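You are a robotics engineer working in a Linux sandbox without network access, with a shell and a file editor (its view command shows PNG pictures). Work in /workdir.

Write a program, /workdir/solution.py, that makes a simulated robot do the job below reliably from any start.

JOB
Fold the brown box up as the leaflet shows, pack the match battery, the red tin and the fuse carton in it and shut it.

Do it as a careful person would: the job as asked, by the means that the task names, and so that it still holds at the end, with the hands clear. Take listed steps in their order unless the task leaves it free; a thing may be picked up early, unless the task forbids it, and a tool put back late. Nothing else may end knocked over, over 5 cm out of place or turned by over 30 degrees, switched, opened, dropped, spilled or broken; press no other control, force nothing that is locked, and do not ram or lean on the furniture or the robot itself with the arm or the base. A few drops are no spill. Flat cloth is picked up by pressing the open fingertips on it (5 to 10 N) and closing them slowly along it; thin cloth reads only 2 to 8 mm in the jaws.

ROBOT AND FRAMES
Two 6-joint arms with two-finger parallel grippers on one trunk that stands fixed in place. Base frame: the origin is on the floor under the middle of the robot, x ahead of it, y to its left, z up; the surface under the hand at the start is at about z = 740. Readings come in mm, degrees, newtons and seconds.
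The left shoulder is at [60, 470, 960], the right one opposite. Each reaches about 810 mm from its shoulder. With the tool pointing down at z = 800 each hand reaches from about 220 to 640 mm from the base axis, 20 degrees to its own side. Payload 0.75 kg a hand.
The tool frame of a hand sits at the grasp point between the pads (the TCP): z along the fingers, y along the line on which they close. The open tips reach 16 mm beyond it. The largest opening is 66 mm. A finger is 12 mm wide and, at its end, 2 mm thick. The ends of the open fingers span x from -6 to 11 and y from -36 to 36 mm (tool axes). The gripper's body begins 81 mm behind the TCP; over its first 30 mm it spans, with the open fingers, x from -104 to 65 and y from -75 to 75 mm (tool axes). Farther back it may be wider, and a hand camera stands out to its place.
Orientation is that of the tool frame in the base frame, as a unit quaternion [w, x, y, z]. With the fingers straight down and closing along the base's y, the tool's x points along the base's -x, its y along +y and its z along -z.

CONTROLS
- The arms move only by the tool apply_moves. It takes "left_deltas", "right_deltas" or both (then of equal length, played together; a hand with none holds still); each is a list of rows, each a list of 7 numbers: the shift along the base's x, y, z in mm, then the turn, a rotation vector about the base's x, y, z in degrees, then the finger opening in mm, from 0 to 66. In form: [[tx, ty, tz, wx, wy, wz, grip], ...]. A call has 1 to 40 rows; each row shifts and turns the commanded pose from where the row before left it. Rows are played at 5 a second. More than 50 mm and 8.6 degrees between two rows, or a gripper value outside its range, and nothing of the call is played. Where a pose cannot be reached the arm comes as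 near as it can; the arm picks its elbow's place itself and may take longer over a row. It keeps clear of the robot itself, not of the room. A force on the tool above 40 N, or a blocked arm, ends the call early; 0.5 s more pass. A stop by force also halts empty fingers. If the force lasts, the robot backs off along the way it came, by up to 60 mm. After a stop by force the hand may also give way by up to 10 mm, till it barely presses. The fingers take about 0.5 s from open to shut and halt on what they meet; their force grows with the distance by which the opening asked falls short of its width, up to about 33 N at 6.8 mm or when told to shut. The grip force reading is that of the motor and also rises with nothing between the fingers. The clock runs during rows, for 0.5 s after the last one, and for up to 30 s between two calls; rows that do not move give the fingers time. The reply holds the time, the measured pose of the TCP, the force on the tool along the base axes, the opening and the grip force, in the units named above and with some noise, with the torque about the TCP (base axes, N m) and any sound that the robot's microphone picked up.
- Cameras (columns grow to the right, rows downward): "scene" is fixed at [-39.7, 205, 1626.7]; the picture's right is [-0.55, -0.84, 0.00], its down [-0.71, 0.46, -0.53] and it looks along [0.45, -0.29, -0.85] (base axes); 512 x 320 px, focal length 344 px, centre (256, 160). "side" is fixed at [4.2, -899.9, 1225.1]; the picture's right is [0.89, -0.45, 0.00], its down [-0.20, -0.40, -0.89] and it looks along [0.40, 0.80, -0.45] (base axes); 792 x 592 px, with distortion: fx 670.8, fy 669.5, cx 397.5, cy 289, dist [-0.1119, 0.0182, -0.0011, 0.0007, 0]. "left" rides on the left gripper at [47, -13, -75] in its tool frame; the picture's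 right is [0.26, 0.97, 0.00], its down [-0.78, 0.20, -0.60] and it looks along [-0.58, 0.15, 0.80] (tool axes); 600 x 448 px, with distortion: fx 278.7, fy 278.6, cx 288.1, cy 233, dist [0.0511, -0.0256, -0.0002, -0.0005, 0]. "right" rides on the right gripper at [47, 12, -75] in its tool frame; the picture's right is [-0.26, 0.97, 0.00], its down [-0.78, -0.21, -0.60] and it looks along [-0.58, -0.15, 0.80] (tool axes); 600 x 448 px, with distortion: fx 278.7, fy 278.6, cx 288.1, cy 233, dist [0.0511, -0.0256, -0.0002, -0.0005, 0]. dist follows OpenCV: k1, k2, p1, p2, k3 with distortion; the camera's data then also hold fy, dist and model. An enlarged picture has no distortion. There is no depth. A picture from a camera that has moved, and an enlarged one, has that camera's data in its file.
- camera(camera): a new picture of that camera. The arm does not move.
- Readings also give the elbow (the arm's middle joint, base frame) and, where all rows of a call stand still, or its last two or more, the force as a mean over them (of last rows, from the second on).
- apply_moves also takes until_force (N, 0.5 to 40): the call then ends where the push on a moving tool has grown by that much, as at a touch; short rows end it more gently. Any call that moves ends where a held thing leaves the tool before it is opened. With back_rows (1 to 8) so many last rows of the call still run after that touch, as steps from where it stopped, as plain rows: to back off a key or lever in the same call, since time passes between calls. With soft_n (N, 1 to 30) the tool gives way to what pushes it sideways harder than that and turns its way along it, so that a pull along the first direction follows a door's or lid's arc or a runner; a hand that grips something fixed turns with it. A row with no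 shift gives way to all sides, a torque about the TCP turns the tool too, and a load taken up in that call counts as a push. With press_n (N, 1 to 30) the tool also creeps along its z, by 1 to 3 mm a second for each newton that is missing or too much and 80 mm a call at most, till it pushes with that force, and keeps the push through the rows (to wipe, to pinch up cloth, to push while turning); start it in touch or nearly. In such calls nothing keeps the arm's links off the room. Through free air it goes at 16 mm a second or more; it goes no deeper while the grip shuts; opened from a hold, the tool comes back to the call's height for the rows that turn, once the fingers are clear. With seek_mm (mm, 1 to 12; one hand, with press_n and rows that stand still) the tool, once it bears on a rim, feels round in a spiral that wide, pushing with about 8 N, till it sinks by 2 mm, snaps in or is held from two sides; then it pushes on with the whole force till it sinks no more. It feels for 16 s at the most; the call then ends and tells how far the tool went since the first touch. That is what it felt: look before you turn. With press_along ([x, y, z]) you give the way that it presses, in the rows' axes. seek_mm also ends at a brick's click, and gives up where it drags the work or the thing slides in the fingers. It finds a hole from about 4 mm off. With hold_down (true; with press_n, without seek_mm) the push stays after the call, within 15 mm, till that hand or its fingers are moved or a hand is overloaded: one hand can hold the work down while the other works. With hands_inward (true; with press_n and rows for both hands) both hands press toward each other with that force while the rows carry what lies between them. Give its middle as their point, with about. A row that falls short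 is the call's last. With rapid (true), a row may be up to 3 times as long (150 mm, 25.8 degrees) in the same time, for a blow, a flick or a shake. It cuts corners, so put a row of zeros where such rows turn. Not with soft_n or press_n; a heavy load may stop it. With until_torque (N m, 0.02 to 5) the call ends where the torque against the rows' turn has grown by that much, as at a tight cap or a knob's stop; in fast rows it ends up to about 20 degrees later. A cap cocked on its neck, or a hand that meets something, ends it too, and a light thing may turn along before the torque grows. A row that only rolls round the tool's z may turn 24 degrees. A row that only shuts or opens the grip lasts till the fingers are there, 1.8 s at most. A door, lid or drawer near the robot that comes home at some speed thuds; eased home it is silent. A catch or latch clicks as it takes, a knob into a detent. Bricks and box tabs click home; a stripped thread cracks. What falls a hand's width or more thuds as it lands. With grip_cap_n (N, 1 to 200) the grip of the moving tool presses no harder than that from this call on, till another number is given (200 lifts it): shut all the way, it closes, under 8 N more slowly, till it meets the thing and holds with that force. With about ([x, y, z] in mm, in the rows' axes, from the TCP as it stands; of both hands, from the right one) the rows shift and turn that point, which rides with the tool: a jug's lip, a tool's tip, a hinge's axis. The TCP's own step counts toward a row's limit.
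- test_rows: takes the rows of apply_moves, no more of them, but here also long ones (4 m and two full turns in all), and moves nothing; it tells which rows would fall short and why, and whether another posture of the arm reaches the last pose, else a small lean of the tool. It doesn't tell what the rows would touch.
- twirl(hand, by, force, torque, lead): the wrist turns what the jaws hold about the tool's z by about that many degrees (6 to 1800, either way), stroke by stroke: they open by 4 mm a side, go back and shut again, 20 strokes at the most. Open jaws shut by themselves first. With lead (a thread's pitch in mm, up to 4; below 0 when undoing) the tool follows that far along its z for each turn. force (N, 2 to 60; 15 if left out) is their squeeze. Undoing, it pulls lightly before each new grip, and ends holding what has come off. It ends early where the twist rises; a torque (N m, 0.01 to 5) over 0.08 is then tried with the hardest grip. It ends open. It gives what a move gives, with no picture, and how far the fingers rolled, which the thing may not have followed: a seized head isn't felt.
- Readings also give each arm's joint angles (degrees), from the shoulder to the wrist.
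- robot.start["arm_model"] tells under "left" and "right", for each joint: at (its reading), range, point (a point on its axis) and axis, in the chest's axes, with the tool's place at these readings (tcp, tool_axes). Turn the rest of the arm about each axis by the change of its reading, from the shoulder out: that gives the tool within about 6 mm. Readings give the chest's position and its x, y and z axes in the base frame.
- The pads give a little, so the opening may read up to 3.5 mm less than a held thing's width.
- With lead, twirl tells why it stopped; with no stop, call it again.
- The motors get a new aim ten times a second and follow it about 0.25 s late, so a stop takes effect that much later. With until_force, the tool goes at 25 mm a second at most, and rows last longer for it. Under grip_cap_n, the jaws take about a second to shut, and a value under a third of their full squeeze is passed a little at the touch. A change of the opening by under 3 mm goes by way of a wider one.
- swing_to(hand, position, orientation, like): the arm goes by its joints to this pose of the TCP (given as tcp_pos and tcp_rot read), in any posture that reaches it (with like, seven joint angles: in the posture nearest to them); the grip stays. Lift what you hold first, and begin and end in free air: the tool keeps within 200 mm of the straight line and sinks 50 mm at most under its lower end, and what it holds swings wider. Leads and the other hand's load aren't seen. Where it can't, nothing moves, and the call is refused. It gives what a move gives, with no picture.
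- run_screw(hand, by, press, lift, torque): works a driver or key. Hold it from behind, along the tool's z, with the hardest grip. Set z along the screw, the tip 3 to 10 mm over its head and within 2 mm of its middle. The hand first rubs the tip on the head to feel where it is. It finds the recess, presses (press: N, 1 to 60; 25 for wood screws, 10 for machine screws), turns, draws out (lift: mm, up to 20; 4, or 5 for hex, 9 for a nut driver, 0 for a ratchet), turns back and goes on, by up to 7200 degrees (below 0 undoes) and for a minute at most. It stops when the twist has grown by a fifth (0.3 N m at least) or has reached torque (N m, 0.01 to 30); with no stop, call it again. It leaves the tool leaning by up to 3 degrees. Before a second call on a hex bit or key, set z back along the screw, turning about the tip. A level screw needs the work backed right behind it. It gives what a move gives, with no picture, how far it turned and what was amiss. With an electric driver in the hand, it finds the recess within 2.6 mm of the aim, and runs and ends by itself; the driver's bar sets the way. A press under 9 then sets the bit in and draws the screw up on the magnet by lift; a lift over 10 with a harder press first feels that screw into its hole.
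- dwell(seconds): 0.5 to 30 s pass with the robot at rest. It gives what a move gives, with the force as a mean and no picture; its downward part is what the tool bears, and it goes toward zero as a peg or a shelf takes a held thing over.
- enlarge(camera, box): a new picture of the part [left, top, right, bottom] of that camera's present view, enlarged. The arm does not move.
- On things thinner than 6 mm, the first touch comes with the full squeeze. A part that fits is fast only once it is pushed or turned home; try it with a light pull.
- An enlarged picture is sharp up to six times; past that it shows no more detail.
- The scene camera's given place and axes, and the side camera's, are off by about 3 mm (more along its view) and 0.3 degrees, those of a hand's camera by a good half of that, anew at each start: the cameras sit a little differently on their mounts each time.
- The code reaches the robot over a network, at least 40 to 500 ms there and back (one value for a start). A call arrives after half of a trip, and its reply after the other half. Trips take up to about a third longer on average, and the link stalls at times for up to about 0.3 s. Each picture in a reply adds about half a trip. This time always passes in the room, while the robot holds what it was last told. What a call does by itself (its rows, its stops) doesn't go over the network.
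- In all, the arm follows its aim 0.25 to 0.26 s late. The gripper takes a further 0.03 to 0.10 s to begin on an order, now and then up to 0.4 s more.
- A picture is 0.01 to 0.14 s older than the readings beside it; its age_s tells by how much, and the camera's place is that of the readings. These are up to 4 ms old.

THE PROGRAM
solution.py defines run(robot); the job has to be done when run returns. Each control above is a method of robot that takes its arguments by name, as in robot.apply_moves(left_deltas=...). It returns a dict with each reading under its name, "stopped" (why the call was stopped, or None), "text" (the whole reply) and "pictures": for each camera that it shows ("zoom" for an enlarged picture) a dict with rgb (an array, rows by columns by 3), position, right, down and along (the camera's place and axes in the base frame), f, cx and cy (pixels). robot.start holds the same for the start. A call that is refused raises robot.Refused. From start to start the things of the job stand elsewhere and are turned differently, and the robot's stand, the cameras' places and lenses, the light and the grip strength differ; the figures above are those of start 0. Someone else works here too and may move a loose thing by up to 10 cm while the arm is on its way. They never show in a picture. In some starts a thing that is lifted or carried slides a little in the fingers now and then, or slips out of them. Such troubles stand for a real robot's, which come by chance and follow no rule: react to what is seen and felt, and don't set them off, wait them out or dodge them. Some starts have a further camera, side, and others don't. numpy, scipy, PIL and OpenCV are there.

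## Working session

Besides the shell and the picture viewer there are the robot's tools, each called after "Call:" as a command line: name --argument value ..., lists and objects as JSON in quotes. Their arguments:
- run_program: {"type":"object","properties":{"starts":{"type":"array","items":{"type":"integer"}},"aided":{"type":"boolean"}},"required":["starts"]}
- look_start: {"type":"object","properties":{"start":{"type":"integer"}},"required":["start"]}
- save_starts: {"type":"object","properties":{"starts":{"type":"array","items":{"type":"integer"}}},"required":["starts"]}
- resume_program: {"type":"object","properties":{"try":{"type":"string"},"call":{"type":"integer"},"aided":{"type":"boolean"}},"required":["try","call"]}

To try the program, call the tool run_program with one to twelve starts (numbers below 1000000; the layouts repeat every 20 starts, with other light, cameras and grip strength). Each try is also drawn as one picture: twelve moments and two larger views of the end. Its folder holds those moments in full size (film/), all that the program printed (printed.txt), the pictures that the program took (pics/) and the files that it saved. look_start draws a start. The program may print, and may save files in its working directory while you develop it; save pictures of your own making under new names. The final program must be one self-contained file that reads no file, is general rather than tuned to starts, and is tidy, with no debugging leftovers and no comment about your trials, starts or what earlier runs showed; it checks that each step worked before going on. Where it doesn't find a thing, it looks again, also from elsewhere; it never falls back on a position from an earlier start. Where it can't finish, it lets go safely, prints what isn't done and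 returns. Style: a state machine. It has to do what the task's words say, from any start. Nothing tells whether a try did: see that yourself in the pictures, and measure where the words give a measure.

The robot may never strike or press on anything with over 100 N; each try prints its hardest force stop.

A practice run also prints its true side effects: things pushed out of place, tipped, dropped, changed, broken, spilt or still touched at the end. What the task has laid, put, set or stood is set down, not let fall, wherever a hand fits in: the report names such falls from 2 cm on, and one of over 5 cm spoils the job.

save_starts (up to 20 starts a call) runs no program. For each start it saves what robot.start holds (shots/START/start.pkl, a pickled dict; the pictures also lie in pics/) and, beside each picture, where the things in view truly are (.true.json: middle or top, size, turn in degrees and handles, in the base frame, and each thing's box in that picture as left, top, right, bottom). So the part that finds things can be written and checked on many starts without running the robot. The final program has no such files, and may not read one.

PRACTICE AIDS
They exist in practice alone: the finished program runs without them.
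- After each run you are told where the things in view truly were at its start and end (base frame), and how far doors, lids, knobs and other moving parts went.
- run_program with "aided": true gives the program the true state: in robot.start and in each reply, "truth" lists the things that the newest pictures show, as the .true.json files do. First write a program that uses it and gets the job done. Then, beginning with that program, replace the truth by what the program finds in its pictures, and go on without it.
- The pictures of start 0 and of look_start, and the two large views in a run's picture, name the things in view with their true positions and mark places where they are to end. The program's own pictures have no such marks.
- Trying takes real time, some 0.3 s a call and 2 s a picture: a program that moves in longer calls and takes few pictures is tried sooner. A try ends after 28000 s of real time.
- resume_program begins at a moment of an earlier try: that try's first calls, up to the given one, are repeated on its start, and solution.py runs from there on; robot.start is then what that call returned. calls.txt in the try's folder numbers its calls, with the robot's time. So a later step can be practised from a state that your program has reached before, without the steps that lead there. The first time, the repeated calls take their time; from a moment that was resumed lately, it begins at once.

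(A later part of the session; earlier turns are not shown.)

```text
truly, at the end (base frame, mm): brown box middle [323.0, -195.0, 741.0], turned 159.0 degrees; match battery middle [529.0, 271.0, 749.0], turned 91.0 degrees; brown box inside top [322.0, -196.0, 743.0], turned 159.0 degrees; red tin middle [411.0, 268.0, 751.0], turned 131.0 degrees; fuse carton middle [272.0, 266.0, 750.0], turned 180.0 degrees; brown box left lid wing middle [353.0, -444.0, 742.0], turned to 0.1 degrees (shut 90.0, open 0.0); brown box lid flap middle [208.0, -496.0, 742.0], turned to 0.0 degrees (shut 90.0, open 0.0); brown box lid middle [245.0, -400.0, 741.0], turned to -0.0 degrees (shut 90.0, open 0.0); brown box left back ear middle [386.0, -338.0, 766.0], turned to -12.0 degrees (shut 90.0, open 0.0); brown box back wall middle [283.0, -300.0, 741.0], turned to -0.0 degrees (shut 90.0, open 0.0); brown box left side middle [420.0, -232.0, 767.0], turned to 83.5 degrees (shut 90.0, open 0.0); brown box right back ear middle [164.0, -254.0, 742.0], turned to 0.2 degrees (shut 90.0, open 0.0); brown box right side middle [204.0, -150.0, 742.0], turned to 0.4 degrees (shut 90.0, open 0.0); leaflet middle [661.0, -301.0, 873.0], turned -89.0 degrees; brown box left front ear middle [466.0, -129.0, 766.0], turned to -11.8 degrees (shut 90.0, open 0.0); brown box inner wall middle [383.0, -36.0, 742.0], turned to -0.0 degrees (shut 90.0, open 0.0)
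truly, parts that move: brown box left side turns from 90 (shut) to 0 (open) degrees: 0 at the start, 0 to 149.6 on the way, 83.5 at the end; brown box back wall turns from 90 (shut) to 0 (open) degrees: -0 at the start, -0 to 0.2 on the way, -0 at the end; brown box left back ear turns from 90 (shut) to 0 (open) degrees: 0 at the start, -29 to 0.3 on the way, -12 at the end; brown box inner wall turns from 90 (shut) to 0 (open) degrees: -0 at the start, -0 to -0 on the way, -0 at the end; brown box front wall turns from 90 (shut) to 0 (open) degrees: -0 at the start, -0 to 0.9 on the way, 0.1 at the end; brown box left front ear turns from 90 (shut) to 0 (open) degrees: -0 at the start, -28.8 to 0.3 on the way, -11.8 at the end; brown box right front ear turns from 90 (shut) to 0 (open) degrees: -0 at the start, -0 to 0.8 on the way, 0.6 at the end; brown box wall top turns from 90 (shut) to 0 (open) degrees: -0 at the start, -0 to -0 on the way, -0 at the end
At 0 s: find the blank
At 58 s: make room for folding
At 108 s: make room for folding
At 128 s: make room for folding
At 147 s: make room for folding
At 147 s: raise the far side wall
Setback: the box is not to be seen
At 237 s: raise the far side wall
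Setback: the box is not to be seen
At 254 s: raise the far side wall
Setback: the box is not to be seen
At 271 s: raise the far side wall
Setback: the box is not to be seen
At 288 s: raise the far side wall
Setback: the box is not to be seen
At 305 s: raise the far side wall
Setback: the box is not to be seen
At 322 s: raise the far side wall
Setback: the box is not to be seen
At 340 s: raise the far side wall
Setback: the box is not to be seen
Not done: raise the far side wall; raise the near side wall; turn the four ears in; crease the inner wall; roll the front wall over and lock it; raise the far wing; raise the near wing; raise the flap; pack the battery, the tin and the carton; shut the lid

start 101: the program ran to its end; ended at 795 s after 539 calls; force stops 8, the hardest at 55 N; side effects: none; picture: runs/107_start101/film.png
truly, at the start (base frame, mm): brown box middle [462.0, -164.0, 741.0], turned 178.0 degrees; match battery middle [319.0, 148.0, 749.0], turned -50.0 degrees; brown box inside top [462.0, -165.0, 743.0], turned 178.0 degrees; red tin middle [488.0, 269.0, 751.0], turned -146.0 degrees; fuse carton middle [520.0, 76.0, 750.0], turned -30.0 degrees; brown box inner wall middle [467.0, 6.0, 741.0], turned to -0.0 degrees (shut 90.0, open 0.0); brown box right side middle [335.0, -159.0, 741.0], turned to 0.0 degrees (shut 90.0, open 0.0); brown box wall top middle [466.0, -22.0, 741.0], turned to -0.0 degrees (shut 90.0, open 0.0); brown box right front ear middle [338.0, -47.0, 741.0], turned to -0.0 degrees (shut 90.0, open 0.0); brown box front wall middle [465.0, -51.0, 741.0], turned to -0.0 degrees (shut 90.0, open 0.0); brown box right back ear middle [331.0, -271.0, 741.0], turned to 0.0 degrees (shut 90.0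, open 0.0); brown box back wall middle [458.0, -276.0, 741.0], turned to -0.0 degrees (shut 90.0, open 0.0); brown box left front ear middle [592.0, -55.0, 741.0], turned to -0.0 degrees (shut 90.0, open 0.0); brown box left side middle [589.0, -168.0, 741.0], turned to 0.0 degrees (shut 90.0, open 0.0); brown box right lid wing middle [338.0, -382.0, 741.0], turned to 0.0 degrees (shut 90.0, open 0.0); brown box lid middle [454.0, -383.0, 741.0], turned to 0.0 degrees (shut 90.0, open 0.0)
truly, at the end (base frame, mm): brown box middle [376.0, -221.0, 742.0], turned -175.0 degrees; match battery middle [263.0, 273.0, 749.0], turned -89.0 degrees; brown box inside top [376.0, -222.0, 743.0], turned -175.0 degrees; red tin middle [488.0, 269.0, 751.0], turned -146.0 degrees; fuse carton middle [383.0, 272.0, 750.0], turned 2.0 degrees; brown box right lid wing middle [277.0, -452.0, 742.0], turned to 0.2 degrees (shut 90.0, open 0.0); brown box right back ear middle [267.0, -338.0, 765.0], turned to -27.1 degrees (shut 90.0, open 0.0); brown box lid middle [393.0, -439.0, 741.0], turned to 0.0 degrees (shut 90.0, open 0.0); brown box lid flap middle [402.0, -541.0, 742.0], turned to 0.0 degrees (shut 90.0, open 0.0); brown box back wall middle [385.0, -332.0, 741.0], turned to -0.0 degrees (shut 90.0, open 0.0); brown box left lid wing middle [510.0, -433.0, 742.0], turned to 0.4 degrees (shut 90.0, open 0.0); brown box right side middle [271.0, -229.0, 767.0], turned to 82.3 degrees (shut 90.0, open 0.0); brown box left back ear middle [500.0, -322.0, 763.0], turned to -13.1 degrees (shut 90.0, open 0.0); brown box left side middle [485.0, -212.0, 766.0], turned to 71.0 degrees (shut 90.0, open 0.0); brown box right front ear middle [245.0, -124.0, 764.0], turned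 to -35.8 degrees (shut 90.0, open 0.0); brown box front wall middle [366.0, -109.0, 742.0], turned to -0.0 degrees (shut 90.0, open 0.0)
truly, parts that move: brown box inner wall turns from 90 (shut) to 0 (open) degrees: -0 at the start, -0.1 to 0.6 on the way, 0 at the end; brown box right side turns from 90 (shut) to 0 (open) degrees: 0 at the start, 0 to 160.9 on the way, 82.3 at the end; brown box wall top turns from 90 (shut) to 0 (open) degrees: -0 at the start, -0.2 to 0.3 on the way, -0 at the end; brown box right front ear turns from 90 (shut) to 0 (open) degrees: -0 at the start, -70.8 to 1.3 on the way, -35.8 at the end; brown box front wall turns from 90 (shut) to 0 (open) degrees: -0 at the start, -1.6 to 1.1 on the way, -0 at the end; brown box right back ear turns from 90 (shut) to 0 (open) degrees: 0 at the start, -71 to 0.3 on the way, -27.1 at the end; brown box back wall turns from 90 (shut) to 0 (open) degrees: -0 at the start, -1.5 to 0.6 on the way, -0 at the end; brown box left front ear turns from 90 (shut) to 0 (open) degrees: -0 at the start, -38.5 to 0.2 on the way, -12.9 at the end
At 0 s: find the blank
At 55 s: make room for folding
At 109 s: make room for folding
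At 131 s: make room for folding
At 131 s: raise the far side wall
At 209 s: raise the near side wall
At 286 s: raise the near side wall
At 329 s: raise the near side wall
At 375 s: turn the four ears in
At 459 s: turn the four ears in
Setback: the box is not to be seen
At 506 s: turn the four ears in
Setback: the box is not to be seen
At 553 s: turn the four ears in
Setback: the box is not to be seen
At 601 s: turn the four ears in
Setback: the box is not to be seen
At 649 s: turn the four ears in
Setback: the box is not to be seen
At 696 s: turn the four ears in
Setback: the box is not to be seen
At 743 s: turn the four ears in
Setback: the box is not to be seen
Not done: turn the four ears in; crease the inner wall; roll the front wall over and lock it; raise the far wing; raise the near wing; raise the flap; pack the battery, the tin and the carton; shut the lid

start 102: the program ran to its end; ended at 1142 s after 715 calls; force stops 4, the hardest at 40 N; side effects: none; picture: runs/107_start102/film.png
truly, at the start (base frame, mm): brown box middle [322.0, -166.0, 741.0], turned 169.0 degrees; match battery middle [558.0, 130.0, 749.0], turned -164.0 degrees; brown box inside top [322.0, -168.0, 743.0], turned 169.0 degrees; red tin middle [435.0, 80.0, 751.0], turned 169.0 degrees; fuse carton middle [427.0, 231.0, 750.0], turned -15.0 degrees; brown box left side middle [447.0, -190.0, 741.0], turned to 0.0 degrees (shut 90.0, open 0.0); brown box front wall middle [343.0, -56.0, 741.0], turned to -0.0 degrees (shut 90.0, open 0.0); brown box left front ear middle [468.0, -79.0, 741.0], turned to -0.0 degrees (shut 90.0, open 0.0); brown box wall top middle [349.0, -28.0, 741.0], turned to -0.0 degrees (shut 90.0, open 0.0); brown box inner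 wall middle [354.0, 0.0, 741.0], turned to -0.0 degrees (shut 90.0, open 0.0); brown box back wall middle [301.0, -277.0, 741.0], turned to -0.0 degrees (shut 90.0, open 0.0); brown box left back ear middle [426.0, -300.0, 741.0], turned to 0.0 degrees (shut 90.0, open 0.0); brown box right side middle [197.0, -143.0, 741.0], turned to 0.0 degrees (shut 90.0, open 0.0); brown box right front ear middle [218.0, -32.0, 741.0], turned to -0.0 degrees (shut 90.0, open 0.0); brown box right back ear middle [177.0, -252.0, 741.0], turned to 0.0 degrees (shut 90.0, open 0.0); leaflet middle [678.0, -263.0, 873.0], turned -101.0 degrees
truly, at the end (base frame, mm): brown box middle [354.0, 49.0, 741.0], turned -171.0 degrees; match battery middle [360.0, 11.0, 752.0], turned -80.0 degrees; brown box inside top [355.0, 48.0, 743.0], turned -171.0 degrees; red tin middle [311.0, 65.0, 754.0], turned 168.0 degrees; fuse carton middle [392.0, 77.0, 753.0], turned 10.0 degrees; brown box wall top middle [341.0, 132.0, 793.0], turned to 89.6 degrees (shut 90.0, open 0.0); brown box front wall middle [340.0, 135.0, 767.0], turned to 89.4 degrees (shut 90.0, open 0.0); brown box inner wall middle [341.0, 128.0, 767.0], turned to 89.7 degrees (shut 90.0, open 0.0); brown box right front ear middle [269.0, 120.0, 767.0], turned to 89.6 degrees (shut 90.0, open 0.0); brown box lid flap middle [342.0, 124.0, 769.0], turned to 87.8 degrees (shut 90.0, open 0.0); brown box left front ear middle [412.0, 143.0, 767.0], turned to 89.6 degrees (shut 90.0, open 0.0); brown box lid middle [355.0, 43.0, 791.0], turned to 92.2 degrees (shut 90.0, open 0.0); brown box right lid wing middle [261.0, 31.0, 771.0], turned to 94.4 degrees (shut 90.0, open 0.0); brown box right side middle [254.0, 33.0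, 767.0], turned to 89.4 degrees (shut 90.0, open 0.0); brown box left lid wing middle [451.0, 62.0, 771.0], turned to 88.1 degrees (shut 90.0, open 0.0); brown box left side middle [455.0, 66.0, 767.0], turned to 89.4 degrees (shut 90.0, open 0.0)
truly, parts that move: brown box left side turns from 90 (shut) to 0 (open) degrees: 0 at the start, 0 to 146 on the way, 89.4 at the end; brown box front wall turns from 90 (shut) to 0 (open) degrees: -0 at the start, -3.3 to 90.5 on the way, 89.4 at the end; brown box left front ear turns from 90 (shut) to 0 (open) degrees: -0 at the start, -21.1 to 154.7 on the way, 89.6 at the end; brown box wall top turns from 90 (shut) to 0 (open) degrees: -0 at the start, -0.8 to 94.3 on the way, 89.6 at the end; brown box inner wall turns from 90 (shut) to 0 (open) degrees: -0 at the start, -0.1 to 125.2 on the way, 89.7 at the end; brown box back wall turns from 90 (shut) to 0 (open) degrees: -0 at the start, -1.8 to 90.5 on the way, 88.7 at the end; brown box left back ear turns from 90 (shut) to 0 (open) degrees: 0 at the start, -21.3 to 159 on the way, 89.5 at the end; brown box right side turns from 90 (shut) to 0 (open) degrees: 0 at the start, 0 to 147.7 on the way, 89.4 at the end
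At 0 s: find the blank
At 51 s: make room for folding
At 98 s: make room for folding
At 118 s: make room for folding
At 136 s: make room for folding
At 136 s: raise the far side wall
At 218 s: raise the near side wall
At 308 s: turn the four ears in
At 426 s: crease the inner wall
At 495 s: roll the front wall over and lock it
At 622 s: raise the far wing
At 698 s: raise the far wing
At 753 s: raise the near wing
At 845 s: raise the near wing
At 901 s: raise the flap
At 966 s: pack the battery, the tin and the carton
At 993 s: pack the battery, the tin and the carton
At 1011 s: pack the battery, the tin and the carton
At 1029 s: pack the battery, the tin and the carton
At 1046 s: shut the lid
The box is folded, packed and shut.

start 103: the program ran to its end; ended at 994 s after 644 calls; force stops 1, the hardest at 40 N; side effects: none; picture: runs/107_start103/film.png
truly, at the start (base frame, mm): brown box middle [385.0, -55.0, 741.0], turned 163.0 degrees; match battery middle [336.0, 195.0, 749.0], turned 171.0 degrees; brown box inside top [385.0, -56.0, 743.0], turned 163.0 degrees; red tin middle [445.0, 331.0, 751.0], turned -166.0 degrees; fuse carton middle [617.0, 95.0, 750.0], turned -134.0 degrees; brown box right side middle [264.0, -17.0, 741.0], turned to 0.0 degrees (shut 90.0, open 0.0); brown box right front ear middle [297.0, 90.0, 741.0], turned to -0.0 degrees (shut 90.0, open 0.0); brown box right back ear middle [231.0, -124.0, 741.0], turned to 0.0 degrees (shut 90.0, open 0.0); brown box front wall middle [418.0, 52.0, 741.0], turned to -0.0 degrees (shut 90.0, open 0.0); brown box inner wall middle [435.0, 107.0, 741.0], turned to -0.0 degrees (shut 90.0, open 0.0); brown box back wall middle [352.0, -162.0, 741.0],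 turned to -0.0 degrees (shut 90.0, open 0.0); brown box wall top middle [427.0, 80.0, 741.0], turned to -0.0 degrees (shut 90.0, open 0.0); brown box right lid wing middle [208.0, -233.0, 741.0], turned to 0.0 degrees (shut 90.0, open 0.0); brown box left side middle [507.0, -92.0, 741.0], turned to 0.0 degrees (shut 90.0, open 0.0); brown box lid middle [320.0, -264.0, 741.0], turned to 0.0 degrees (shut 90.0, open 0.0); brown box left front ear middle [540.0, 15.0, 741.0], turned to -0.0 degrees (shut 90.0, open 0.0)
truly, at the end (base frame, mm): brown box middle [353.0, 43.0, 741.0], turned -172.0 degrees; match battery middle [358.0, 3.0, 752.0], turned 100.0 degrees; brown box inside top [353.0, 41.0, 743.0], turned -172.0 degrees; red tin middle [308.0, 57.0, 754.0], turned -166.0 degrees; fuse carton middle [388.0, 71.0, 753.0], turned -172.0 degrees; brown box wall top middle [340.0, 126.0, 792.0], turned to 90.7 degrees (shut 90.0, open 0.0); brown box front wall middle [340.0, 129.0, 767.0], turned to 89.4 degrees (shut 90.0, open 0.0); brown box inner wall middle [341.0, 122.0, 767.0], turned to 88.5 degrees (shut 90.0, open 0.0); brown box right front ear middle [269.0, 115.0, 767.0], turned to 89.6 degrees (shut 90.0, open 0.0); brown box lid flap middle [342.0, 117.0, 766.0], turned to 85.4 degrees (shut 90.0, open 0.0); brown box left front ear middle [412.0, 136.0, 767.0], turned to 89.6 degrees (shut 90.0, open 0.0); brown box lid middle [354.0, 36.0, 790.0], turned to 94.4 degrees (shut 90.0, open 0.0); brown box right side middle [252.0, 28.0, 767.0], turned to 89.7 degrees (shut 90.0, open 0.0); brown box right lid wing middle [258.0, 24.0, 770.0], turned to 90.6 degrees (shut 90.0, open 0.0); brown box left side middle [453.0, 58.0, 767.0], turned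 to 89.7 degrees (shut 90.0, open 0.0); brown box left lid wing middle [448.0, 53.0, 770.0], turned to 92.2 degrees (shut 90.0, open 0.0)
truly, parts that move: brown box right side turns from 90 (shut) to 0 (open) degrees: 0 at the start, 0 to 150.8 on the way, 89.7 at the end; brown box right front ear turns from 90 (shut) to 0 (open) degrees: -0 at the start, -34.5 to 159.6 on the way, 89.6 at the end; brown box right back ear turns from 90 (shut) to 0 (open) degrees: 0 at the start, -34.8 to 161 on the way, 89.5 at the end; brown box front wall turns from 90 (shut) to 0 (open) degrees: -0 at the start, -5 to 90.5 on the way, 89.4 at the end; brown box inner wall turns from 90 (shut) to 0 (open) degrees: -0 at the start, -0.1 to 122.3 on the way, 88.5 at the end; brown box back wall turns from 90 (shut) to 0 (open) degrees: -0 at the start, -1.5 to 90.5 on the way, 87.7 at the end; brown box wall top turns from 90 (shut) to 0 (open) degrees: -0 at the start, -0.7 to 95.2 on the way, 90.7 at the end; brown box right lid wing turns from 90 (shut) to 0 (open) degrees: 0 at the start, 0 to 172 on the way, 90.6 at the end
At 0 s: find the blank
At 52 s: make room for folding
At 120 s: make room for folding
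At 137 s: make room for folding
At 154 s: make room for folding
At 154 s: raise the far side wall
At 231 s: raise the near side wall
At 323 s: turn the four ears in
At 439 s: crease the inner wall
At 499 s: roll the front wall over and lock it
At 616 s: raise the far wing
At 686 s: raise the near wing
At 772 s: raise the flap
At 827 s: pack the battery, the tin and the carton
At 852 s: pack the battery, the tin and the carton
At 872 s: pack the battery, the tin and the carton
At 891 s: pack the battery, the tin and the carton
At 906 s: shut the lid
The box is folded, packed and shut.

start 104: the program ran to its end; ended at 1364 s after 684 calls; force stops 3, the hardest at 44 N; side effects: none; picture: runs/107_start104/film.png
truly, at the start (base frame, mm): brown box middle [363.0, -121.0, 741.0], turned 158.0 degrees; match battery middle [261.0, 126.0, 749.0], turned -57.0 degrees; brown box inside top [363.0, -122.0, 743.0], turned 158.0 degrees; red tin middle [470.0, 124.0, 751.0], turned 22.0 degrees; fuse carton middle [563.0, 92.0, 750.0], turned 99.0 degrees; brown box inner wall middle [428.0, 36.0, 741.0], turned to -0.0 degrees (shut 90.0, open 0.0); brown box wall top middle [417.0, 10.0, 741.0], turned to -0.0 degrees (shut 90.0, open 0.0); brown box right front ear middle [288.0, 32.0, 741.0], turned to -0.0 degrees (shut 90.0, open 0.0); brown box front wall middle [406.0, -17.0, 741.0], turned to -0.0 degrees (shut 90.0, open 0.0); brown box right side middle [246.0, -72.0, 741.0], turned to 0.0 degrees (shut 90.0, open 0.0); brown box right back ear middle [203.0, -176.0, 741.0], turned to 0.0 degrees (shut 90.0, open 0.0); brown box back wall middle [321.0, -225.0, 741.0], turned to -0.0 degrees (shut 90.0, open 0.0); brown box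 left front ear middle [523.0, -65.0, 741.0], turned to -0.0 degrees (shut 90.0, open 0.0); brown box left side middle [481.0, -169.0, 741.0], turned to 0.0 degrees (shut 90.0, open 0.0); brown box right lid wing middle [171.0, -282.0, 741.0], turned to 0.0 degrees (shut 90.0, open 0.0); brown box lid middle [280.0, -324.0, 741.0], turned to 0.0 degrees (shut 90.0, open 0.0)
truly, at the end (base frame, mm): brown box middle [367.0, 43.0, 741.0], turned -172.0 degrees; match battery middle [377.0, 4.0, 752.0], turned -82.0 degrees; brown box inside top [367.0, 42.0, 743.0], turned -172.0 degrees; fuse carton middle [405.0, 69.0, 753.0], turned -172.0 degrees; brown box wall top middle [355.0, 126.0, 792.0], turned to 92.7 degrees (shut 90.0, open 0.0); brown box front wall middle [355.0, 129.0, 767.0], turned to 89.5 degrees (shut 90.0, open 0.0); brown box right front ear middle [283.0, 115.0, 767.0], turned to 89.6 degrees (shut 90.0, open 0.0); brown box inner wall middle [356.0, 122.0, 767.0], turned to 86.5 degrees (shut 90.0, open 0.0); brown box lid flap middle [356.0, 118.0, 765.0], turned to 85.1 degrees (shut 90.0, open 0.0); brown box left front ear middle [427.0, 136.0, 767.0], turned to 89.6 degrees (shut 90.0, open 0.0); brown box lid middle [368.0, 36.0, 789.0], turned to 94.6 degrees (shut 90.0, open 0.0); brown box right side middle [267.0, 29.0, 767.0], turned to 89.7 degrees (shut 90.0, open 0.0); brown box right lid wing middle [273.0, 25.0, 769.0], turned to 92.3 degrees (shut 90.0, open 0.0); brown box left side middle [468.0, 58.0, 767.0], turned to 89.9 degrees (shut 90.0, open 0.0); brown box left lid wing middle [463.0, 53.0, 769.0], turned to 92.9 degrees (shut 90.0, open 0.0); leaflet middle [652.0, -328.0, 873.0], turned -93.0 degrees
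truly, parts that move: brown box inner wall turns from 90 (shut) to 0 (open) degrees: -0 at the start, -0.1 to 127.1 on the way, 86.5 at the end; brown box wall top turns from 90 (shut) to 0 (open) degrees: -0 at the start, -1 to 95 on the way, 92.7 at the end; brown box right front ear turns from 90 (shut) to 0 (open) degrees: -0 at the start, -28.6 to 158.7 on the way, 89.6 at the end; brown box front wall turns from 90 (shut) to 0 (open) degrees: -0 at the start, -5.8 to 90.5 on the way, 89.5 at the end; brown box right side turns from 90 (shut) to 0 (open) degrees: 0 at the start, 0 to 149 on the way, 89.7 at the end; brown box right back ear turns from 90 (shut) to 0 (open) degrees: 0 at the start, -28.8 to 159.6 on the way, 89.5 at the end; brown box back wall turns from 90 (shut) to 0 (open) degrees: -0 at the start, -2.2 to 90.5 on the way, 87.7 at the end; brown box left front ear turns from 90 (shut) to 0 (open) degrees: -0 at the start, -13.8 to 159.2 on the way, 89.6 at the end
At 0 s: find the blank
At 74 s: make room for folding
At 148 s: make room for folding
At 172 s: make room for folding
At 198 s: make room for folding
At 198 s: raise the far side wall
At 295 s: raise the far side wall
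At 374 s: raise the far side wall
At 374 s: raise the near side wall
At 487 s: turn the four ears in
At 636 s: crease the inner wall
At 708 s: roll the front wall over and lock it
At 870 s: raise the far wing
At 962 s: raise the near wing
At 1072 s: raise the flap
At 1144 s: pack the battery, the tin and the carton
At 1179 s: pack the battery, the tin and the carton
At 1204 s: pack the battery, the tin and the carton
At 1229 s: pack the battery, the tin and the carton
At 1250 s: shut the lid
The box is folded, packed and shut.

start 105: the program ran to its end; ended at 1234 s after 708 calls; force stops 2, the hardest at 41 N; side effects: none; picture: runs/107_start105/film.png
truly, at the start (base frame, mm): brown box middle [286.0, -191.0, 741.0], turned -164.0 degrees; match battery middle [261.0, 189.0, 749.0], turned 19.0 degrees; brown box inside top [287.0, -193.0, 743.0], turned -164.0 degrees; red tin middle [385.0, 86.0, 751.0], turned -81.0 degrees; fuse carton middle [470.0, 131.0, 750.0], turned 71.0 degrees; brown box left front ear middle [377.0, -48.0, 741.0], turned to -0.0 degrees (shut 90.0, open 0.0); brown box inner wall middle [239.0, -28.0, 741.0], turned to -0.0 degrees (shut 90.0, open 0.0); brown box front wall middle [255.0, -83.0, 741.0], turned to -0.0 degrees (shut 90.0, open 0.0); brown box left side middle [409.0, -156.0, 741.0], turned to 0.0 degrees (shut 90.0, open 0.0); brown box wall top middle [247.0, -56.0, 741.0], turned to -0.0 degrees (shut 90.0, open 0.0); brown box back wall middle [318.0, -299.0, 741.0], turned to -0.0 degrees (shut 90.0, open 0.0); brown box left back ear middle [440.0, -263.0, 741.0], turned to 0.0 degrees (shut 90.0, open 0.0); brown box right side middle [164.0, -227.0, 741.0], turned to 0.0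 degrees (shut 90.0, open 0.0); brown box right back ear middle [196.0, -334.0, 741.0], turned to 0.0 degrees (shut 90.0, open 0.0); brown box lid middle [348.0, -402.0, 741.0], turned to 0.0 degrees (shut 90.0, open 0.0); brown box left lid wing middle [461.0, -372.0, 741.0], turned to 0.0 degrees (shut 90.0, open 0.0)
truly, at the end (base frame, mm): brown box middle [351.0, 61.0, 741.0], turned -173.0 degrees; match battery middle [357.0, 24.0, 752.0], turned 97.0 degrees; red tin middle [306.0, 78.0, 754.0], turned -82.0 degrees; fuse carton middle [385.0, 88.0, 753.0], turned 7.0 degrees; brown box wall top middle [341.0, 143.0, 792.0], turned to 91.7 degrees (shut 90.0, open 0.0); brown box front wall middle [341.0, 147.0, 767.0], turned to 89.4 degrees (shut 90.0, open 0.0); brown box right front ear middle [269.0, 135.0, 767.0], turned to 89.6 degrees (shut 90.0, open 0.0); brown box inner wall middle [341.0, 140.0, 767.0], turned to 87.5 degrees (shut 90.0, open 0.0); brown box lid flap middle [342.0, 135.0, 765.0], turned to 85.2 degrees (shut 90.0, open 0.0); brown box left front ear middle [413.0, 152.0, 767.0], turned to 89.6 degrees (shut 90.0, open 0.0); brown box lid middle [352.0, 54.0, 789.0], turned to 94.6 degrees (shut 90.0, open 0.0); brown box right side middle [250.0, 48.0, 767.0], turned to 89.7 degrees (shut 90.0, open 0.0); brown box right lid wing middle [257.0, 45.0, 769.0], turned to 94.0 degrees (shut 90.0, open 0.0); brown box left side middle [452.0, 73.0, 767.0], turned to 89.7 degrees (shut 90.0, open 0.0); brown box left lid wing middle [447.0, 68.0, 769.0], turned to 92.7 degrees (shut 90.0, open 0.0); brown box right back ear middle [288.0, -31.0, 767.0], turned to 89.5 degrees (shut 90.0, open 0.0)
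truly, parts that move: brown box left front ear turns from 90 (shut) to 0 (open) degrees: -0 at the start, -21.6 to 158.5 on the way, 89.6 at the end; brown box inner wall turns from 90 (shut) to 0 (open) degrees: -0 at the start, -0.1 to 126.5 on the way, 87.5 at the end; brown box front wall turns from 90 (shut) to 0 (open) degrees: -0 at the start, -5.2 to 90.6 on the way, 89.4 at the end; brown box left side turns from 90 (shut) to 0 (open) degrees: 0 at the start, 0 to 144.7 on the way, 89.7 at the end; brown box wall top turns from 90 (shut) to 0 (open) degrees: -0 at the start, -0.7 to 94.7 on the way, 91.7 at the end; brown box back wall turns from 90 (shut) to 0 (open) degrees: -0 at the start, -1.5 to 90.5 on the way, 87.7 at the end; brown box left back ear turns from 90 (shut) to 0 (open) degrees: 0 at the start, -21.5 to 160 on the way, 89.5 at the end; brown box right side turns from 90 (shut) to 0 (open) degrees: 0 at the start, 0 to 152.1 on the way, 89.7 at the end
At 0 s: find the blank
At 56 s: make room for folding
At 111 s: make room for folding
At 131 s: make room for folding
At 154 s: make room for folding
At 154 s: raise the far side wall
At 241 s: raise the far side wall
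At 307 s: raise the far side wall
At 307 s: raise the near side wall
At 354 s: raise the near side wall
At 431 s: turn the four ears in
At 562 s: crease the inner wall
At 629 s: roll the front wall over and lock it
At 760 s: raise the far wing
At 847 s: raise the near wing
At 950 s: raise the flap
At 1012 s: pack the battery, the tin and the carton
At 1056 s: pack the battery, the tin and the carton
At 1076 s: pack the battery, the tin and the carton
Setback: the fuse carton was missed
At 1089 s: pack the battery, the tin and the carton
At 1116 s: pack the battery, the tin and the carton
At 1134 s: shut the lid
The box is folded, packed and shut.

start 106: the program ran to its end; ended at 1074 s after 690 calls; force stops 2, the hardest at 40 N; side effects: none; picture: runs/107_start106/film.png
truly, at the start (base frame, mm): brown box middle [337.0, -123.0, 741.0], turned 159.0 degrees; match battery middle [333.0, 186.0, 749.0], turned 7.0 degrees; brown box inside top [337.0, -125.0, 743.0], turned 159.0 degrees; red tin middle [429.0, 151.0, 751.0], turned -1.0 degrees; fuse carton middle [506.0, 171.0, 750.0], turned -179.0 degrees; brown box right side middle [218.0, -78.0, 741.0], turned to 0.0 degrees (shut 90.0, open 0.0); brown box inner wall middle [397.0, 35.0, 741.0], turned to -0.0 degrees (shut 90.0, open 0.0); brown box right front ear middle [258.0, 27.0, 741.0], turned to -0.0 degrees (shut 90.0, open 0.0); brown box front wall middle [377.0, -18.0, 741.0], turned to -0.0 degrees (shut 90.0, open 0.0); brown box wall top middle [387.0, 9.0, 741.0], turned to -0.0 degrees (shut 90.0, open 0.0); brown box right back ear middle [179.0, -183.0, 741.0], turned to 0.0 degrees (shut 90.0, open 0.0); brown box back wall middle [297.0, -228.0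, 741.0], turned to -0.0 degrees (shut 90.0, open 0.0); brown box left side middle [456.0, -168.0, 741.0], turned to 0.0 degrees (shut 90.0, open 0.0); brown box left front ear middle [496.0, -63.0, 741.0], turned to -0.0 degrees (shut 90.0, open 0.0); brown box left back ear middle [416.0, -273.0, 741.0], turned to 0.0 degrees (shut 90.0, open 0.0); brown box right lid wing middle [149.0, -290.0, 741.0], turned to 0.0 degrees (shut 90.0, open 0.0)
truly, at the end (base frame, mm): brown box middle [365.0, 46.0, 741.0], turned -169.0 degrees; match battery middle [376.0, 11.0, 752.0], turned 101.0 degrees; brown box inside top [365.0, 45.0, 743.0], turned -169.0 degrees; red tin middle [319.0, 58.0, 754.0], turned -1.0 degrees; fuse carton middle [396.0, 73.0, 753.0], turned -169.0 degrees; brown box wall top middle [350.0, 128.0, 793.0], turned to 90.3 degrees (shut 90.0, open 0.0); brown box front wall middle [349.0, 132.0, 767.0], turned to 89.4 degrees (shut 90.0, open 0.0); brown box inner wall middle [350.0, 125.0, 767.0], turned to 88.9 degrees (shut 90.0, open 0.0); brown box right front ear middle [278.0, 115.0, 767.0], turned to 89.6 degrees (shut 90.0, open 0.0); brown box lid flap middle [351.0, 120.0, 765.0], turned to 85.3 degrees (shut 90.0, open 0.0); brown box left front ear middle [421.0, 142.0, 767.0], turned to 89.6 degrees (shut 90.0, open 0.0); brown box lid middle [366.0, 39.0, 789.0], turned to 94.4 degrees (shut 90.0, open 0.0); brown box right side middle [265.0, 28.0, 767.0], turned to 89.7 degrees (shut 90.0, open 0.0); brown box right lid wing middle [272.0, 24.0, 770.0], turned to 95.3 degrees (shut 90.0, open 0.0); brown box left side middle [465.0, 65.0, 767.0], turned to 89.7 degrees (shut 90.0, open 0.0); brown box left lid wing middle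 [460.0, 60.0, 770.0], turned to 93.9 degrees (shut 90.0, open 0.0)
truly, parts that move: brown box right side turns from 90 (shut) to 0 (open) degrees: 0 at the start, 0 to 149.7 on the way, 89.7 at the end; brown box inner wall turns from 90 (shut) to 0 (open) degrees: -0 at the start, -0 to 121.9 on the way, 88.9 at the end; brown box right front ear turns from 90 (shut) to 0 (open) degrees: -0 at the start, -30.7 to 160.5 on the way, 89.6 at the end; brown box front wall turns from 90 (shut) to 0 (open) degrees: -0 at the start, -3.7 to 90.5 on the way, 89.4 at the end; brown box wall top turns from 90 (shut) to 0 (open) degrees: -0 at the start, -0.9 to 95.2 on the way, 90.3 at the end; brown box right back ear turns from 90 (shut) to 0 (open) degrees: 0 at the start, -31 to 161.1 on the way, 89.5 at the end; brown box back wall turns from 90 (shut) to 0 (open) degrees: -0 at the start, -1.5 to 90.5 on the way, 87.7 at the end; brown box left side turns from 90 (shut) to 0 (open) degrees: 0 at the start, 0 to 147.7 on the way, 89.7 at the end
At 0 s: find the blank
At 54 s: make room for folding
At 104 s: make room for folding
At 122 s: make room for folding
At 139 s: make room for folding
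At 139 s: raise the far side wall
At 216 s: raise the near side wall
At 314 s: turn the four ears in
At 430 s: crease the inner wall
At 498 s: roll the front wall over and lock it
At 613 s: raise the far wing
At 693 s: raise the near wing
At 780 s: raise the near wing
At 842 s: raise the flap
At 908 s: pack the battery, the tin and the carton
At 933 s: pack the battery, the tin and the carton
At 951 s: pack the battery, the tin and the carton
At 970 s: pack the battery, the tin and the carton
At 986 s: shut the lid
The box is folded, packed and shut.

start 107: the program ran to its end; ended at 1264 s after 705 calls; force stops 3, the hardest at 40 N; side effects: none; picture: runs/107_start107/film.png
truly, at the start (base frame, mm): brown box middle [311.0, -202.0, 741.0], turned -174.0 degrees; match battery middle [366.0, 228.0, 749.0], turned 105.0 degrees; brown box inside top [311.0, -204.0, 743.0], turned -174.0 degrees; red tin middle [369.0, 91.0, 751.0], turned 26.0 degrees; fuse carton middle [461.0, 90.0, 750.0], turned -163.0 degrees; brown box left back ear middle [448.0, -301.0, 741.0], turned to 0.0 degrees (shut 90.0, open 0.0); brown box left side middle [437.0, -189.0, 741.0], turned to 0.0 degrees (shut 90.0, open 0.0); brown box back wall middle [322.0, -314.0, 741.0], turned to -0.0 degrees (shut 90.0, open 0.0); brown box left lid wing middle [449.0, -412.0, 741.0], turned to 0.0 degrees (shut 90.0, open 0.0); brown box left front ear middle [426.0, -78.0, 741.0], turned to -0.0 degrees (shut 90.0, open 0.0); brown box lid middle [333.0, -420.0, 741.0], turned to 0.0 degrees (shut 90.0, open 0.0); brown box inner wall middle [294.0, -34.0, 741.0], turned to -0.0 degrees (shut 90.0, open 0.0); brown box front wall middle [300.0, -90.0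, 741.0], turned to -0.0 degrees (shut 90.0, open 0.0); leaflet middle [702.0, -125.0, 873.0], turned -81.0 degrees; brown box wall top middle [297.0, -62.0, 741.0], turned to -0.0 degrees (shut 90.0, open 0.0); brown box right back ear middle [196.0, -326.0, 741.0], turned to 0.0 degrees (shut 90.0, open 0.0)
truly, at the end (base frame, mm): brown box middle [357.0, 59.0, 741.0], turned -172.0 degrees; match battery middle [363.0, 22.0, 752.0], turned 97.0 degrees; brown box inside top [357.0, 57.0, 743.0], turned -172.0 degrees; red tin middle [313.0, 76.0, 754.0], turned 26.0 degrees; fuse carton middle [391.0, 85.0, 753.0], turned -172.0 degrees; brown box wall top middle [345.0, 142.0, 792.0], turned to 92.5 degrees (shut 90.0, open 0.0); brown box front wall middle [345.0, 145.0, 767.0], turned to 89.5 degrees (shut 90.0, open 0.0); brown box right front ear middle [274.0, 132.0, 767.0], turned to 89.6 degrees (shut 90.0, open 0.0); brown box inner wall middle [346.0, 138.0, 767.0], turned to 86.7 degrees (shut 90.0, open 0.0); brown box lid flap middle [347.0, 133.0, 765.0], turned to 85.1 degrees (shut 90.0, open 0.0); brown box left front ear middle [417.0, 151.0, 767.0], turned to 89.6 degrees (shut 90.0, open 0.0); brown box lid middle [358.0, 52.0, 789.0], turned to 94.6 degrees (shut 90.0, open 0.0); brown box right side middle [256.0, 45.0, 767.0], turned to 89.7 degrees (shut 90.0, open 0.0); brown box right lid wing middle [263.0, 41.0, 769.0], turned to 94.6 degrees (shut 90.0, open 0.0); brown box left side middle [458.0, 73.0, 767.0], turned to 89.7 degrees (shut 90.0, open 0.0); brown box left lid wing middle [452.0, 68.0, 769.0], turned to 94.1 degrees (shut 90.0, open 0.0)
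truly, parts that move: brown box left back ear turns from 90 (shut) to 0 (open) degrees: 0 at the start, -24.9 to 159.5 on the way, 89.5 at the end; brown box left side turns from 90 (shut) to 0 (open) degrees: 0 at the start, 0 to 147.2 on the way, 89.7 at the end; brown box back wall turns from 90 (shut) to 0 (open) degrees: -0 at the start, -1.6 to 90.5 on the way, 87.7 at the end; brown box left lid wing turns from 90 (shut) to 0 (open) degrees: 0 at the start, 0 to 172 on the way, 94.1 at the end; brown box left front ear turns from 90 (shut) to 0 (open) degrees: -0 at the start, -24.7 to 158.3 on the way, 89.6 at the end; brown box lid turns from 90 (shut) to 0 (open) degrees: 0 at the start, -0.8 to 94.6 on the way, 94.6 at the end; brown box inner wall turns from 90 (shut) to 0 (open) degrees: -0 at the start, -0 to 130.2 on the way, 86.7 at the end; brown box front wall turns from 90 (shut) to 0 (open) degrees: -0 at the start, -5.1 to 90.5 on the way, 89.5 at the end
At 0 s: find the blank
At 60 s: make room for folding
At 113 s: make room for folding
At 139 s: make room for folding
At 161 s: make room for folding
At 161 s: raise the far side wall
At 245 s: raise the far side wall
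At 314 s: raise the near side wall
At 420 s: turn the four ears in
At 554 s: crease the inner wall
At 624 s: roll the front wall over and lock it
At 765 s: raise the far wing
At 798 s: raise the far wing
At 883 s: raise the near wing
At 986 s: raise the flap
At 1051 s: pack the battery, the tin and the carton
At 1097 s: pack the battery, the tin and the carton
At 1120 s: pack the battery, the tin and the carton
At 1142 s: pack the battery, the tin and the carton
At 1160 s: shut the lid
The box is folded, packed and shut.

start 108: the program ran to its end; ended at 1079 s after 716 calls; force stops 3, the hardest at 42 N; side effects: none; picture: runs/107_start108/film.png
truly, at the start (base frame, mm): brown box middle [348.0, -199.0, 741.0], turned 160.0 degrees; match battery middle [484.0, 245.0, 749.0], turned 120.0 degrees; brown box inside top [348.0, -201.0, 743.0], turned 160.0 degrees; red tin middle [374.0, 103.0, 751.0], turned 156.0 degrees; fuse carton middle [557.0, 69.0, 750.0], turned -101.0 degrees; brown box front wall middle [386.0, -94.0, 741.0], turned to -0.0 degrees (shut 90.0, open 0.0); brown box left side middle [468.0, -242.0, 741.0], turned to 0.0 degrees (shut 90.0, open 0.0); brown box wall top middle [395.0, -66.0, 741.0], turned to -0.0 degrees (shut 90.0, open 0.0); brown box inner wall middle [405.0, -40.0, 741.0], turned to -0.0 degrees (shut 90.0, open 0.0); brown box right front ear middle [266.0, -51.0, 741.0], turned to -0.0 degrees (shut 90.0, open 0.0); brown box back wall middle [311.0, -305.0, 741.0], turned to -0.0 degrees (shut 90.0, open 0.0); brown box left front ear middle [506.0, -136.0, 741.0], turned to -0.0 degrees (shut 90.0, open 0.0); brown box right side middle [228.0, -157.0, 741.0], turned to 0.0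 degrees (shut 90.0, open 0.0); brown box left back ear middle [431.0, -347.0, 741.0], turned to 0.0 degrees (shut 90.0, open 0.0); brown box right back ear middle [191.0, -262.0, 741.0], turned to 0.0 degrees (shut 90.0, open 0.0); leaflet middle [665.0, -235.0, 873.0], turned -94.0 degrees
truly, at the end (base frame, mm): brown box middle [353.0, 45.0, 741.0], turned -171.0 degrees; match battery middle [359.0, 8.0, 752.0], turned 97.0 degrees; brown box inside top [353.0, 43.0, 743.0], turned -171.0 degrees; red tin middle [308.0, 61.0, 754.0], turned 156.0 degrees; fuse carton middle [389.0, 74.0, 753.0], turned -172.0 degrees; brown box wall top middle [340.0, 127.0, 793.0], turned to 89.0 degrees (shut 90.0, open 0.0); brown box front wall middle [339.0, 131.0, 767.0], turned to 89.4 degrees (shut 90.0, open 0.0); brown box inner wall middle [340.0, 123.0, 768.0], turned to 90.2 degrees (shut 90.0, open 0.0); brown box right front ear middle [268.0, 116.0, 767.0], turned to 89.6 degrees (shut 90.0, open 0.0); brown box lid flap middle [341.0, 119.0, 765.0], turned to 85.1 degrees (shut 90.0, open 0.0); brown box left front ear middle [411.0, 138.0, 767.0], turned to 89.6 degrees (shut 90.0, open 0.0); brown box lid middle [354.0, 38.0, 789.0], turned to 94.6 degrees (shut 90.0, open 0.0); brown box right side middle [252.0, 29.0, 767.0], turned to 89.7 degrees (shut 90.0, open 0.0); brown box right lid wing middle [258.0, 26.0, 769.0], turned to 91.2 degrees (shut 90.0, open 0.0); brown box left side middle [453.0, 60.0, 767.0], turned to 89.7 degrees (shut 90.0, open 0.0); brown box left lid wing middle [448.0, 55.0, 769.0], turned to 93.2 degrees (shut 90.0, open 0.0)
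truly, parts that move: brown box front wall turns from 90 (shut) to 0 (open) degrees: -0 at the start, -4.9 to 90.5 on the way, 89.4 at the end; brown box left side turns from 90 (shut) to 0 (open) degrees: 0 at the start, 0 to 149.3 on the way, 89.7 at the end; brown box wall top turns from 90 (shut) to 0 (open) degrees: -0 at the start, -1.2 to 94.8 on the way, 89 at the end; brown box inner wall turns from 90 (shut) to 0 (open) degrees: -0 at the start, -0.1 to 126.2 on the way, 90.2 at the end; brown box right front ear turns from 90 (shut) to 0 (open) degrees: -0 at the start, -33.9 to 161.2 on the way, 89.6 at the end; brown box back wall turns from 90 (shut) to 0 (open) degrees: -0 at the start, -1.9 to 90.5 on the way, 87.7 at the end; brown box left front ear turns from 90 (shut) to 0 (open) degrees: -0 at the start, -30.5 to 159.1 on the way, 89.6 at the end; brown box right side turns from 90 (shut) to 0 (open) degrees: 0 at the start, 0 to 150.8 on the way, 89.7 at the end
At 0 s: find the blank
At 52 s: make room for folding
At 92 s: make room for folding
At 109 s: make room for folding
At 122 s: make room for folding
At 141 s: make room for folding
At 141 s: raise the far side wall
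At 227 s: raise the near side wall
At 311 s: turn the four ears in
At 424 s: crease the inner wall
At 493 s: roll the front wall over and lock it
At 587 s: roll the front wall over and lock it
At 695 s: raise the far wing
At 766 s: raise the near wing
At 851 s: raise the flap
At 914 s: pack the battery, the tin and the carton
At 940 s: pack the battery, the tin and the carton
At 957 s: pack the battery, the tin and the carton
At 974 s: pack the battery, the tin and the carton
At 989 s: shut the lid
The box is folded, packed and shut.

start 116: the program ran to its end; ended at 1294 s after 755 calls; force stops 2, the hardest at 42 N; side effects: none; picture: runs/107_start116/film.png
truly, at the start (base frame, mm): brown box middle [486.0, -243.0, 741.0], turned -180.0 degrees; match battery middle [323.0, 105.0, 749.0], turned 88.0 degrees; brown box inside top [486.0, -245.0, 743.0], turned -180.0 degrees; red tin middle [508.0, 18.0, 751.0], turned 37.0 degrees; fuse carton middle [536.0, 133.0, 750.0], turned 169.0 degrees; brown box right side middle [359.0, -244.0, 741.0], turned to 0.0 degrees (shut 90.0, open 0.0); brown box right front ear middle [359.0, -131.0, 741.0], turned to -0.0 degrees (shut 90.0, open 0.0); brown box right back ear middle [360.0, -355.0, 741.0], turned to 0.0 degrees (shut 90.0, open 0.0); brown box front wall middle [486.0, -131.0, 741.0], turned to -0.0 degrees (shut 90.0, open 0.0); brown box wall top middle [486.0, -102.0, 741.0], turned to -0.0 degrees (shut 90.0, open 0.0); brown box back wall middle [487.0, -356.0, 741.0], turned to -0.0 degrees (shut 90.0, open 0.0); brown box inner wall middle [486.0, -74.0, 741.0], turned to -0.0 degrees (shut 90.0, open 0.0); brown box right lid wing middle [370.0, -466.0, 741.0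], turned to 0.0 degrees (shut 90.0, open 0.0); brown box left side middle [614.0, -243.0, 741.0], turned to 0.0 degrees (shut 90.0, open 0.0); brown box left front ear middle [613.0, -131.0, 741.0], turned to -0.0 degrees (shut 90.0, open 0.0); brown box lid middle [487.0, -463.0, 741.0], turned to 0.0 degrees (shut 90.0, open 0.0)
truly, at the end (base frame, mm): brown box middle [347.0, 65.0, 741.0], turned -172.0 degrees; match battery middle [356.0, 27.0, 752.0], turned 99.0 degrees; fuse carton middle [381.0, 96.0, 753.0], turned -173.0 degrees; brown box wall top middle [336.0, 148.0, 792.0], turned to 90.6 degrees (shut 90.0, open 0.0); brown box front wall middle [335.0, 151.0, 767.0], turned to 89.4 degrees (shut 90.0, open 0.0); brown box right front ear middle [264.0, 138.0, 767.0], turned to 89.6 degrees (shut 90.0, open 0.0); brown box inner wall middle [336.0, 144.0, 767.0], turned to 88.6 degrees (shut 90.0, open 0.0); brown box lid flap middle [337.0, 141.0, 766.0], turned to 88.3 degrees (shut 90.0, open 0.0); brown box lid middle [348.0, 61.0, 790.0], turned to 91.9 degrees (shut 90.0, open 0.0); brown box right lid wing middle [253.0, 50.0, 770.0], turned to 92.8 degrees (shut 90.0, open 0.0); brown box right side middle [247.0, 51.0, 767.0], turned to 89.4 degrees (shut 90.0, open 0.0); brown box left lid wing middle [442.0, 76.0, 770.0], turned to 94.8 degrees (shut 90.0, open 0.0); brown box left side middle [448.0, 80.0, 767.0], turned to 89.4 degrees (shut 90.0, open 0.0); brown box right back ear middle [287.0, -27.0, 767.0], turned to 89.6 degrees (shut 90.0, open 0.0); brown box back wall middle [360.0, -20.0, 767.0], turned to 90.0 degrees (shut 90.0, open 0.0); brown box left back ear middle [432.0, -7.0, 767.0], turned to 89.6 degrees (shut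 90.0, open 0.0)
truly, parts that move: brown box right side turns from 90 (shut) to 0 (open) degrees: 0 at the start, 0 to 155.2 on the way, 89.4 at the end; brown box right front ear turns from 90 (shut) to 0 (open) degrees: -0 at the start, -50.1 to 159 on the way, 89.6 at the end; brown box right back ear turns from 90 (shut) to 0 (open) degrees: 0 at the start, -50.3 to 161.9 on the way, 89.6 at the end; brown box front wall turns from 90 (shut) to 0 (open) degrees: -0 at the start, -4.4 to 90.6 on the way, 89.4 at the end; brown box wall top turns from 90 (shut) to 0 (open) degrees: -0 at the start, -0.7 to 93.2 on the way, 90.6 at the end; brown box back wall turns from 90 (shut) to 0 (open) degrees: -0 at the start, -1.6 to 90.5 on the way, 90 at the end; brown box inner wall turns from 90 (shut) to 0 (open) degrees: -0 at the start, -0 to 127.4 on the way, 88.6 at the end; brown box right lid wing turns from 90 (shut) to 0 (open) degrees: 0 at the start, 0 to 172 on the way, 92.8 at the end
At 0 s: find the blank
At 54 s: make room for folding
At 111 s: make room for folding
At 131 s: make room for folding
At 148 s: make room for folding
At 170 s: make room for folding
At 170 s: raise the far side wall
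At 261 s: raise the far side wall
At 330 s: raise the near side wall
At 431 s: raise the near side wall
At 479 s: turn the four ears in
At 606 s: crease the inner wall
At 674 s: roll the front wall over and lock it
At 806 s: raise the far wing
At 890 s: raise the near wing
At 996 s: raise the flap
At 1064 s: pack the battery, the tin and the carton
At 1107 s: pack the battery, the tin and the carton
Setback: the red tin was missed
At 1119 s: pack the battery, the tin and the carton
At 1154 s: pack the battery, the tin and the carton
At 1175 s: pack the battery, the tin and the carton
At 1192 s: shut the lid
The box is folded, packed and shut.
```

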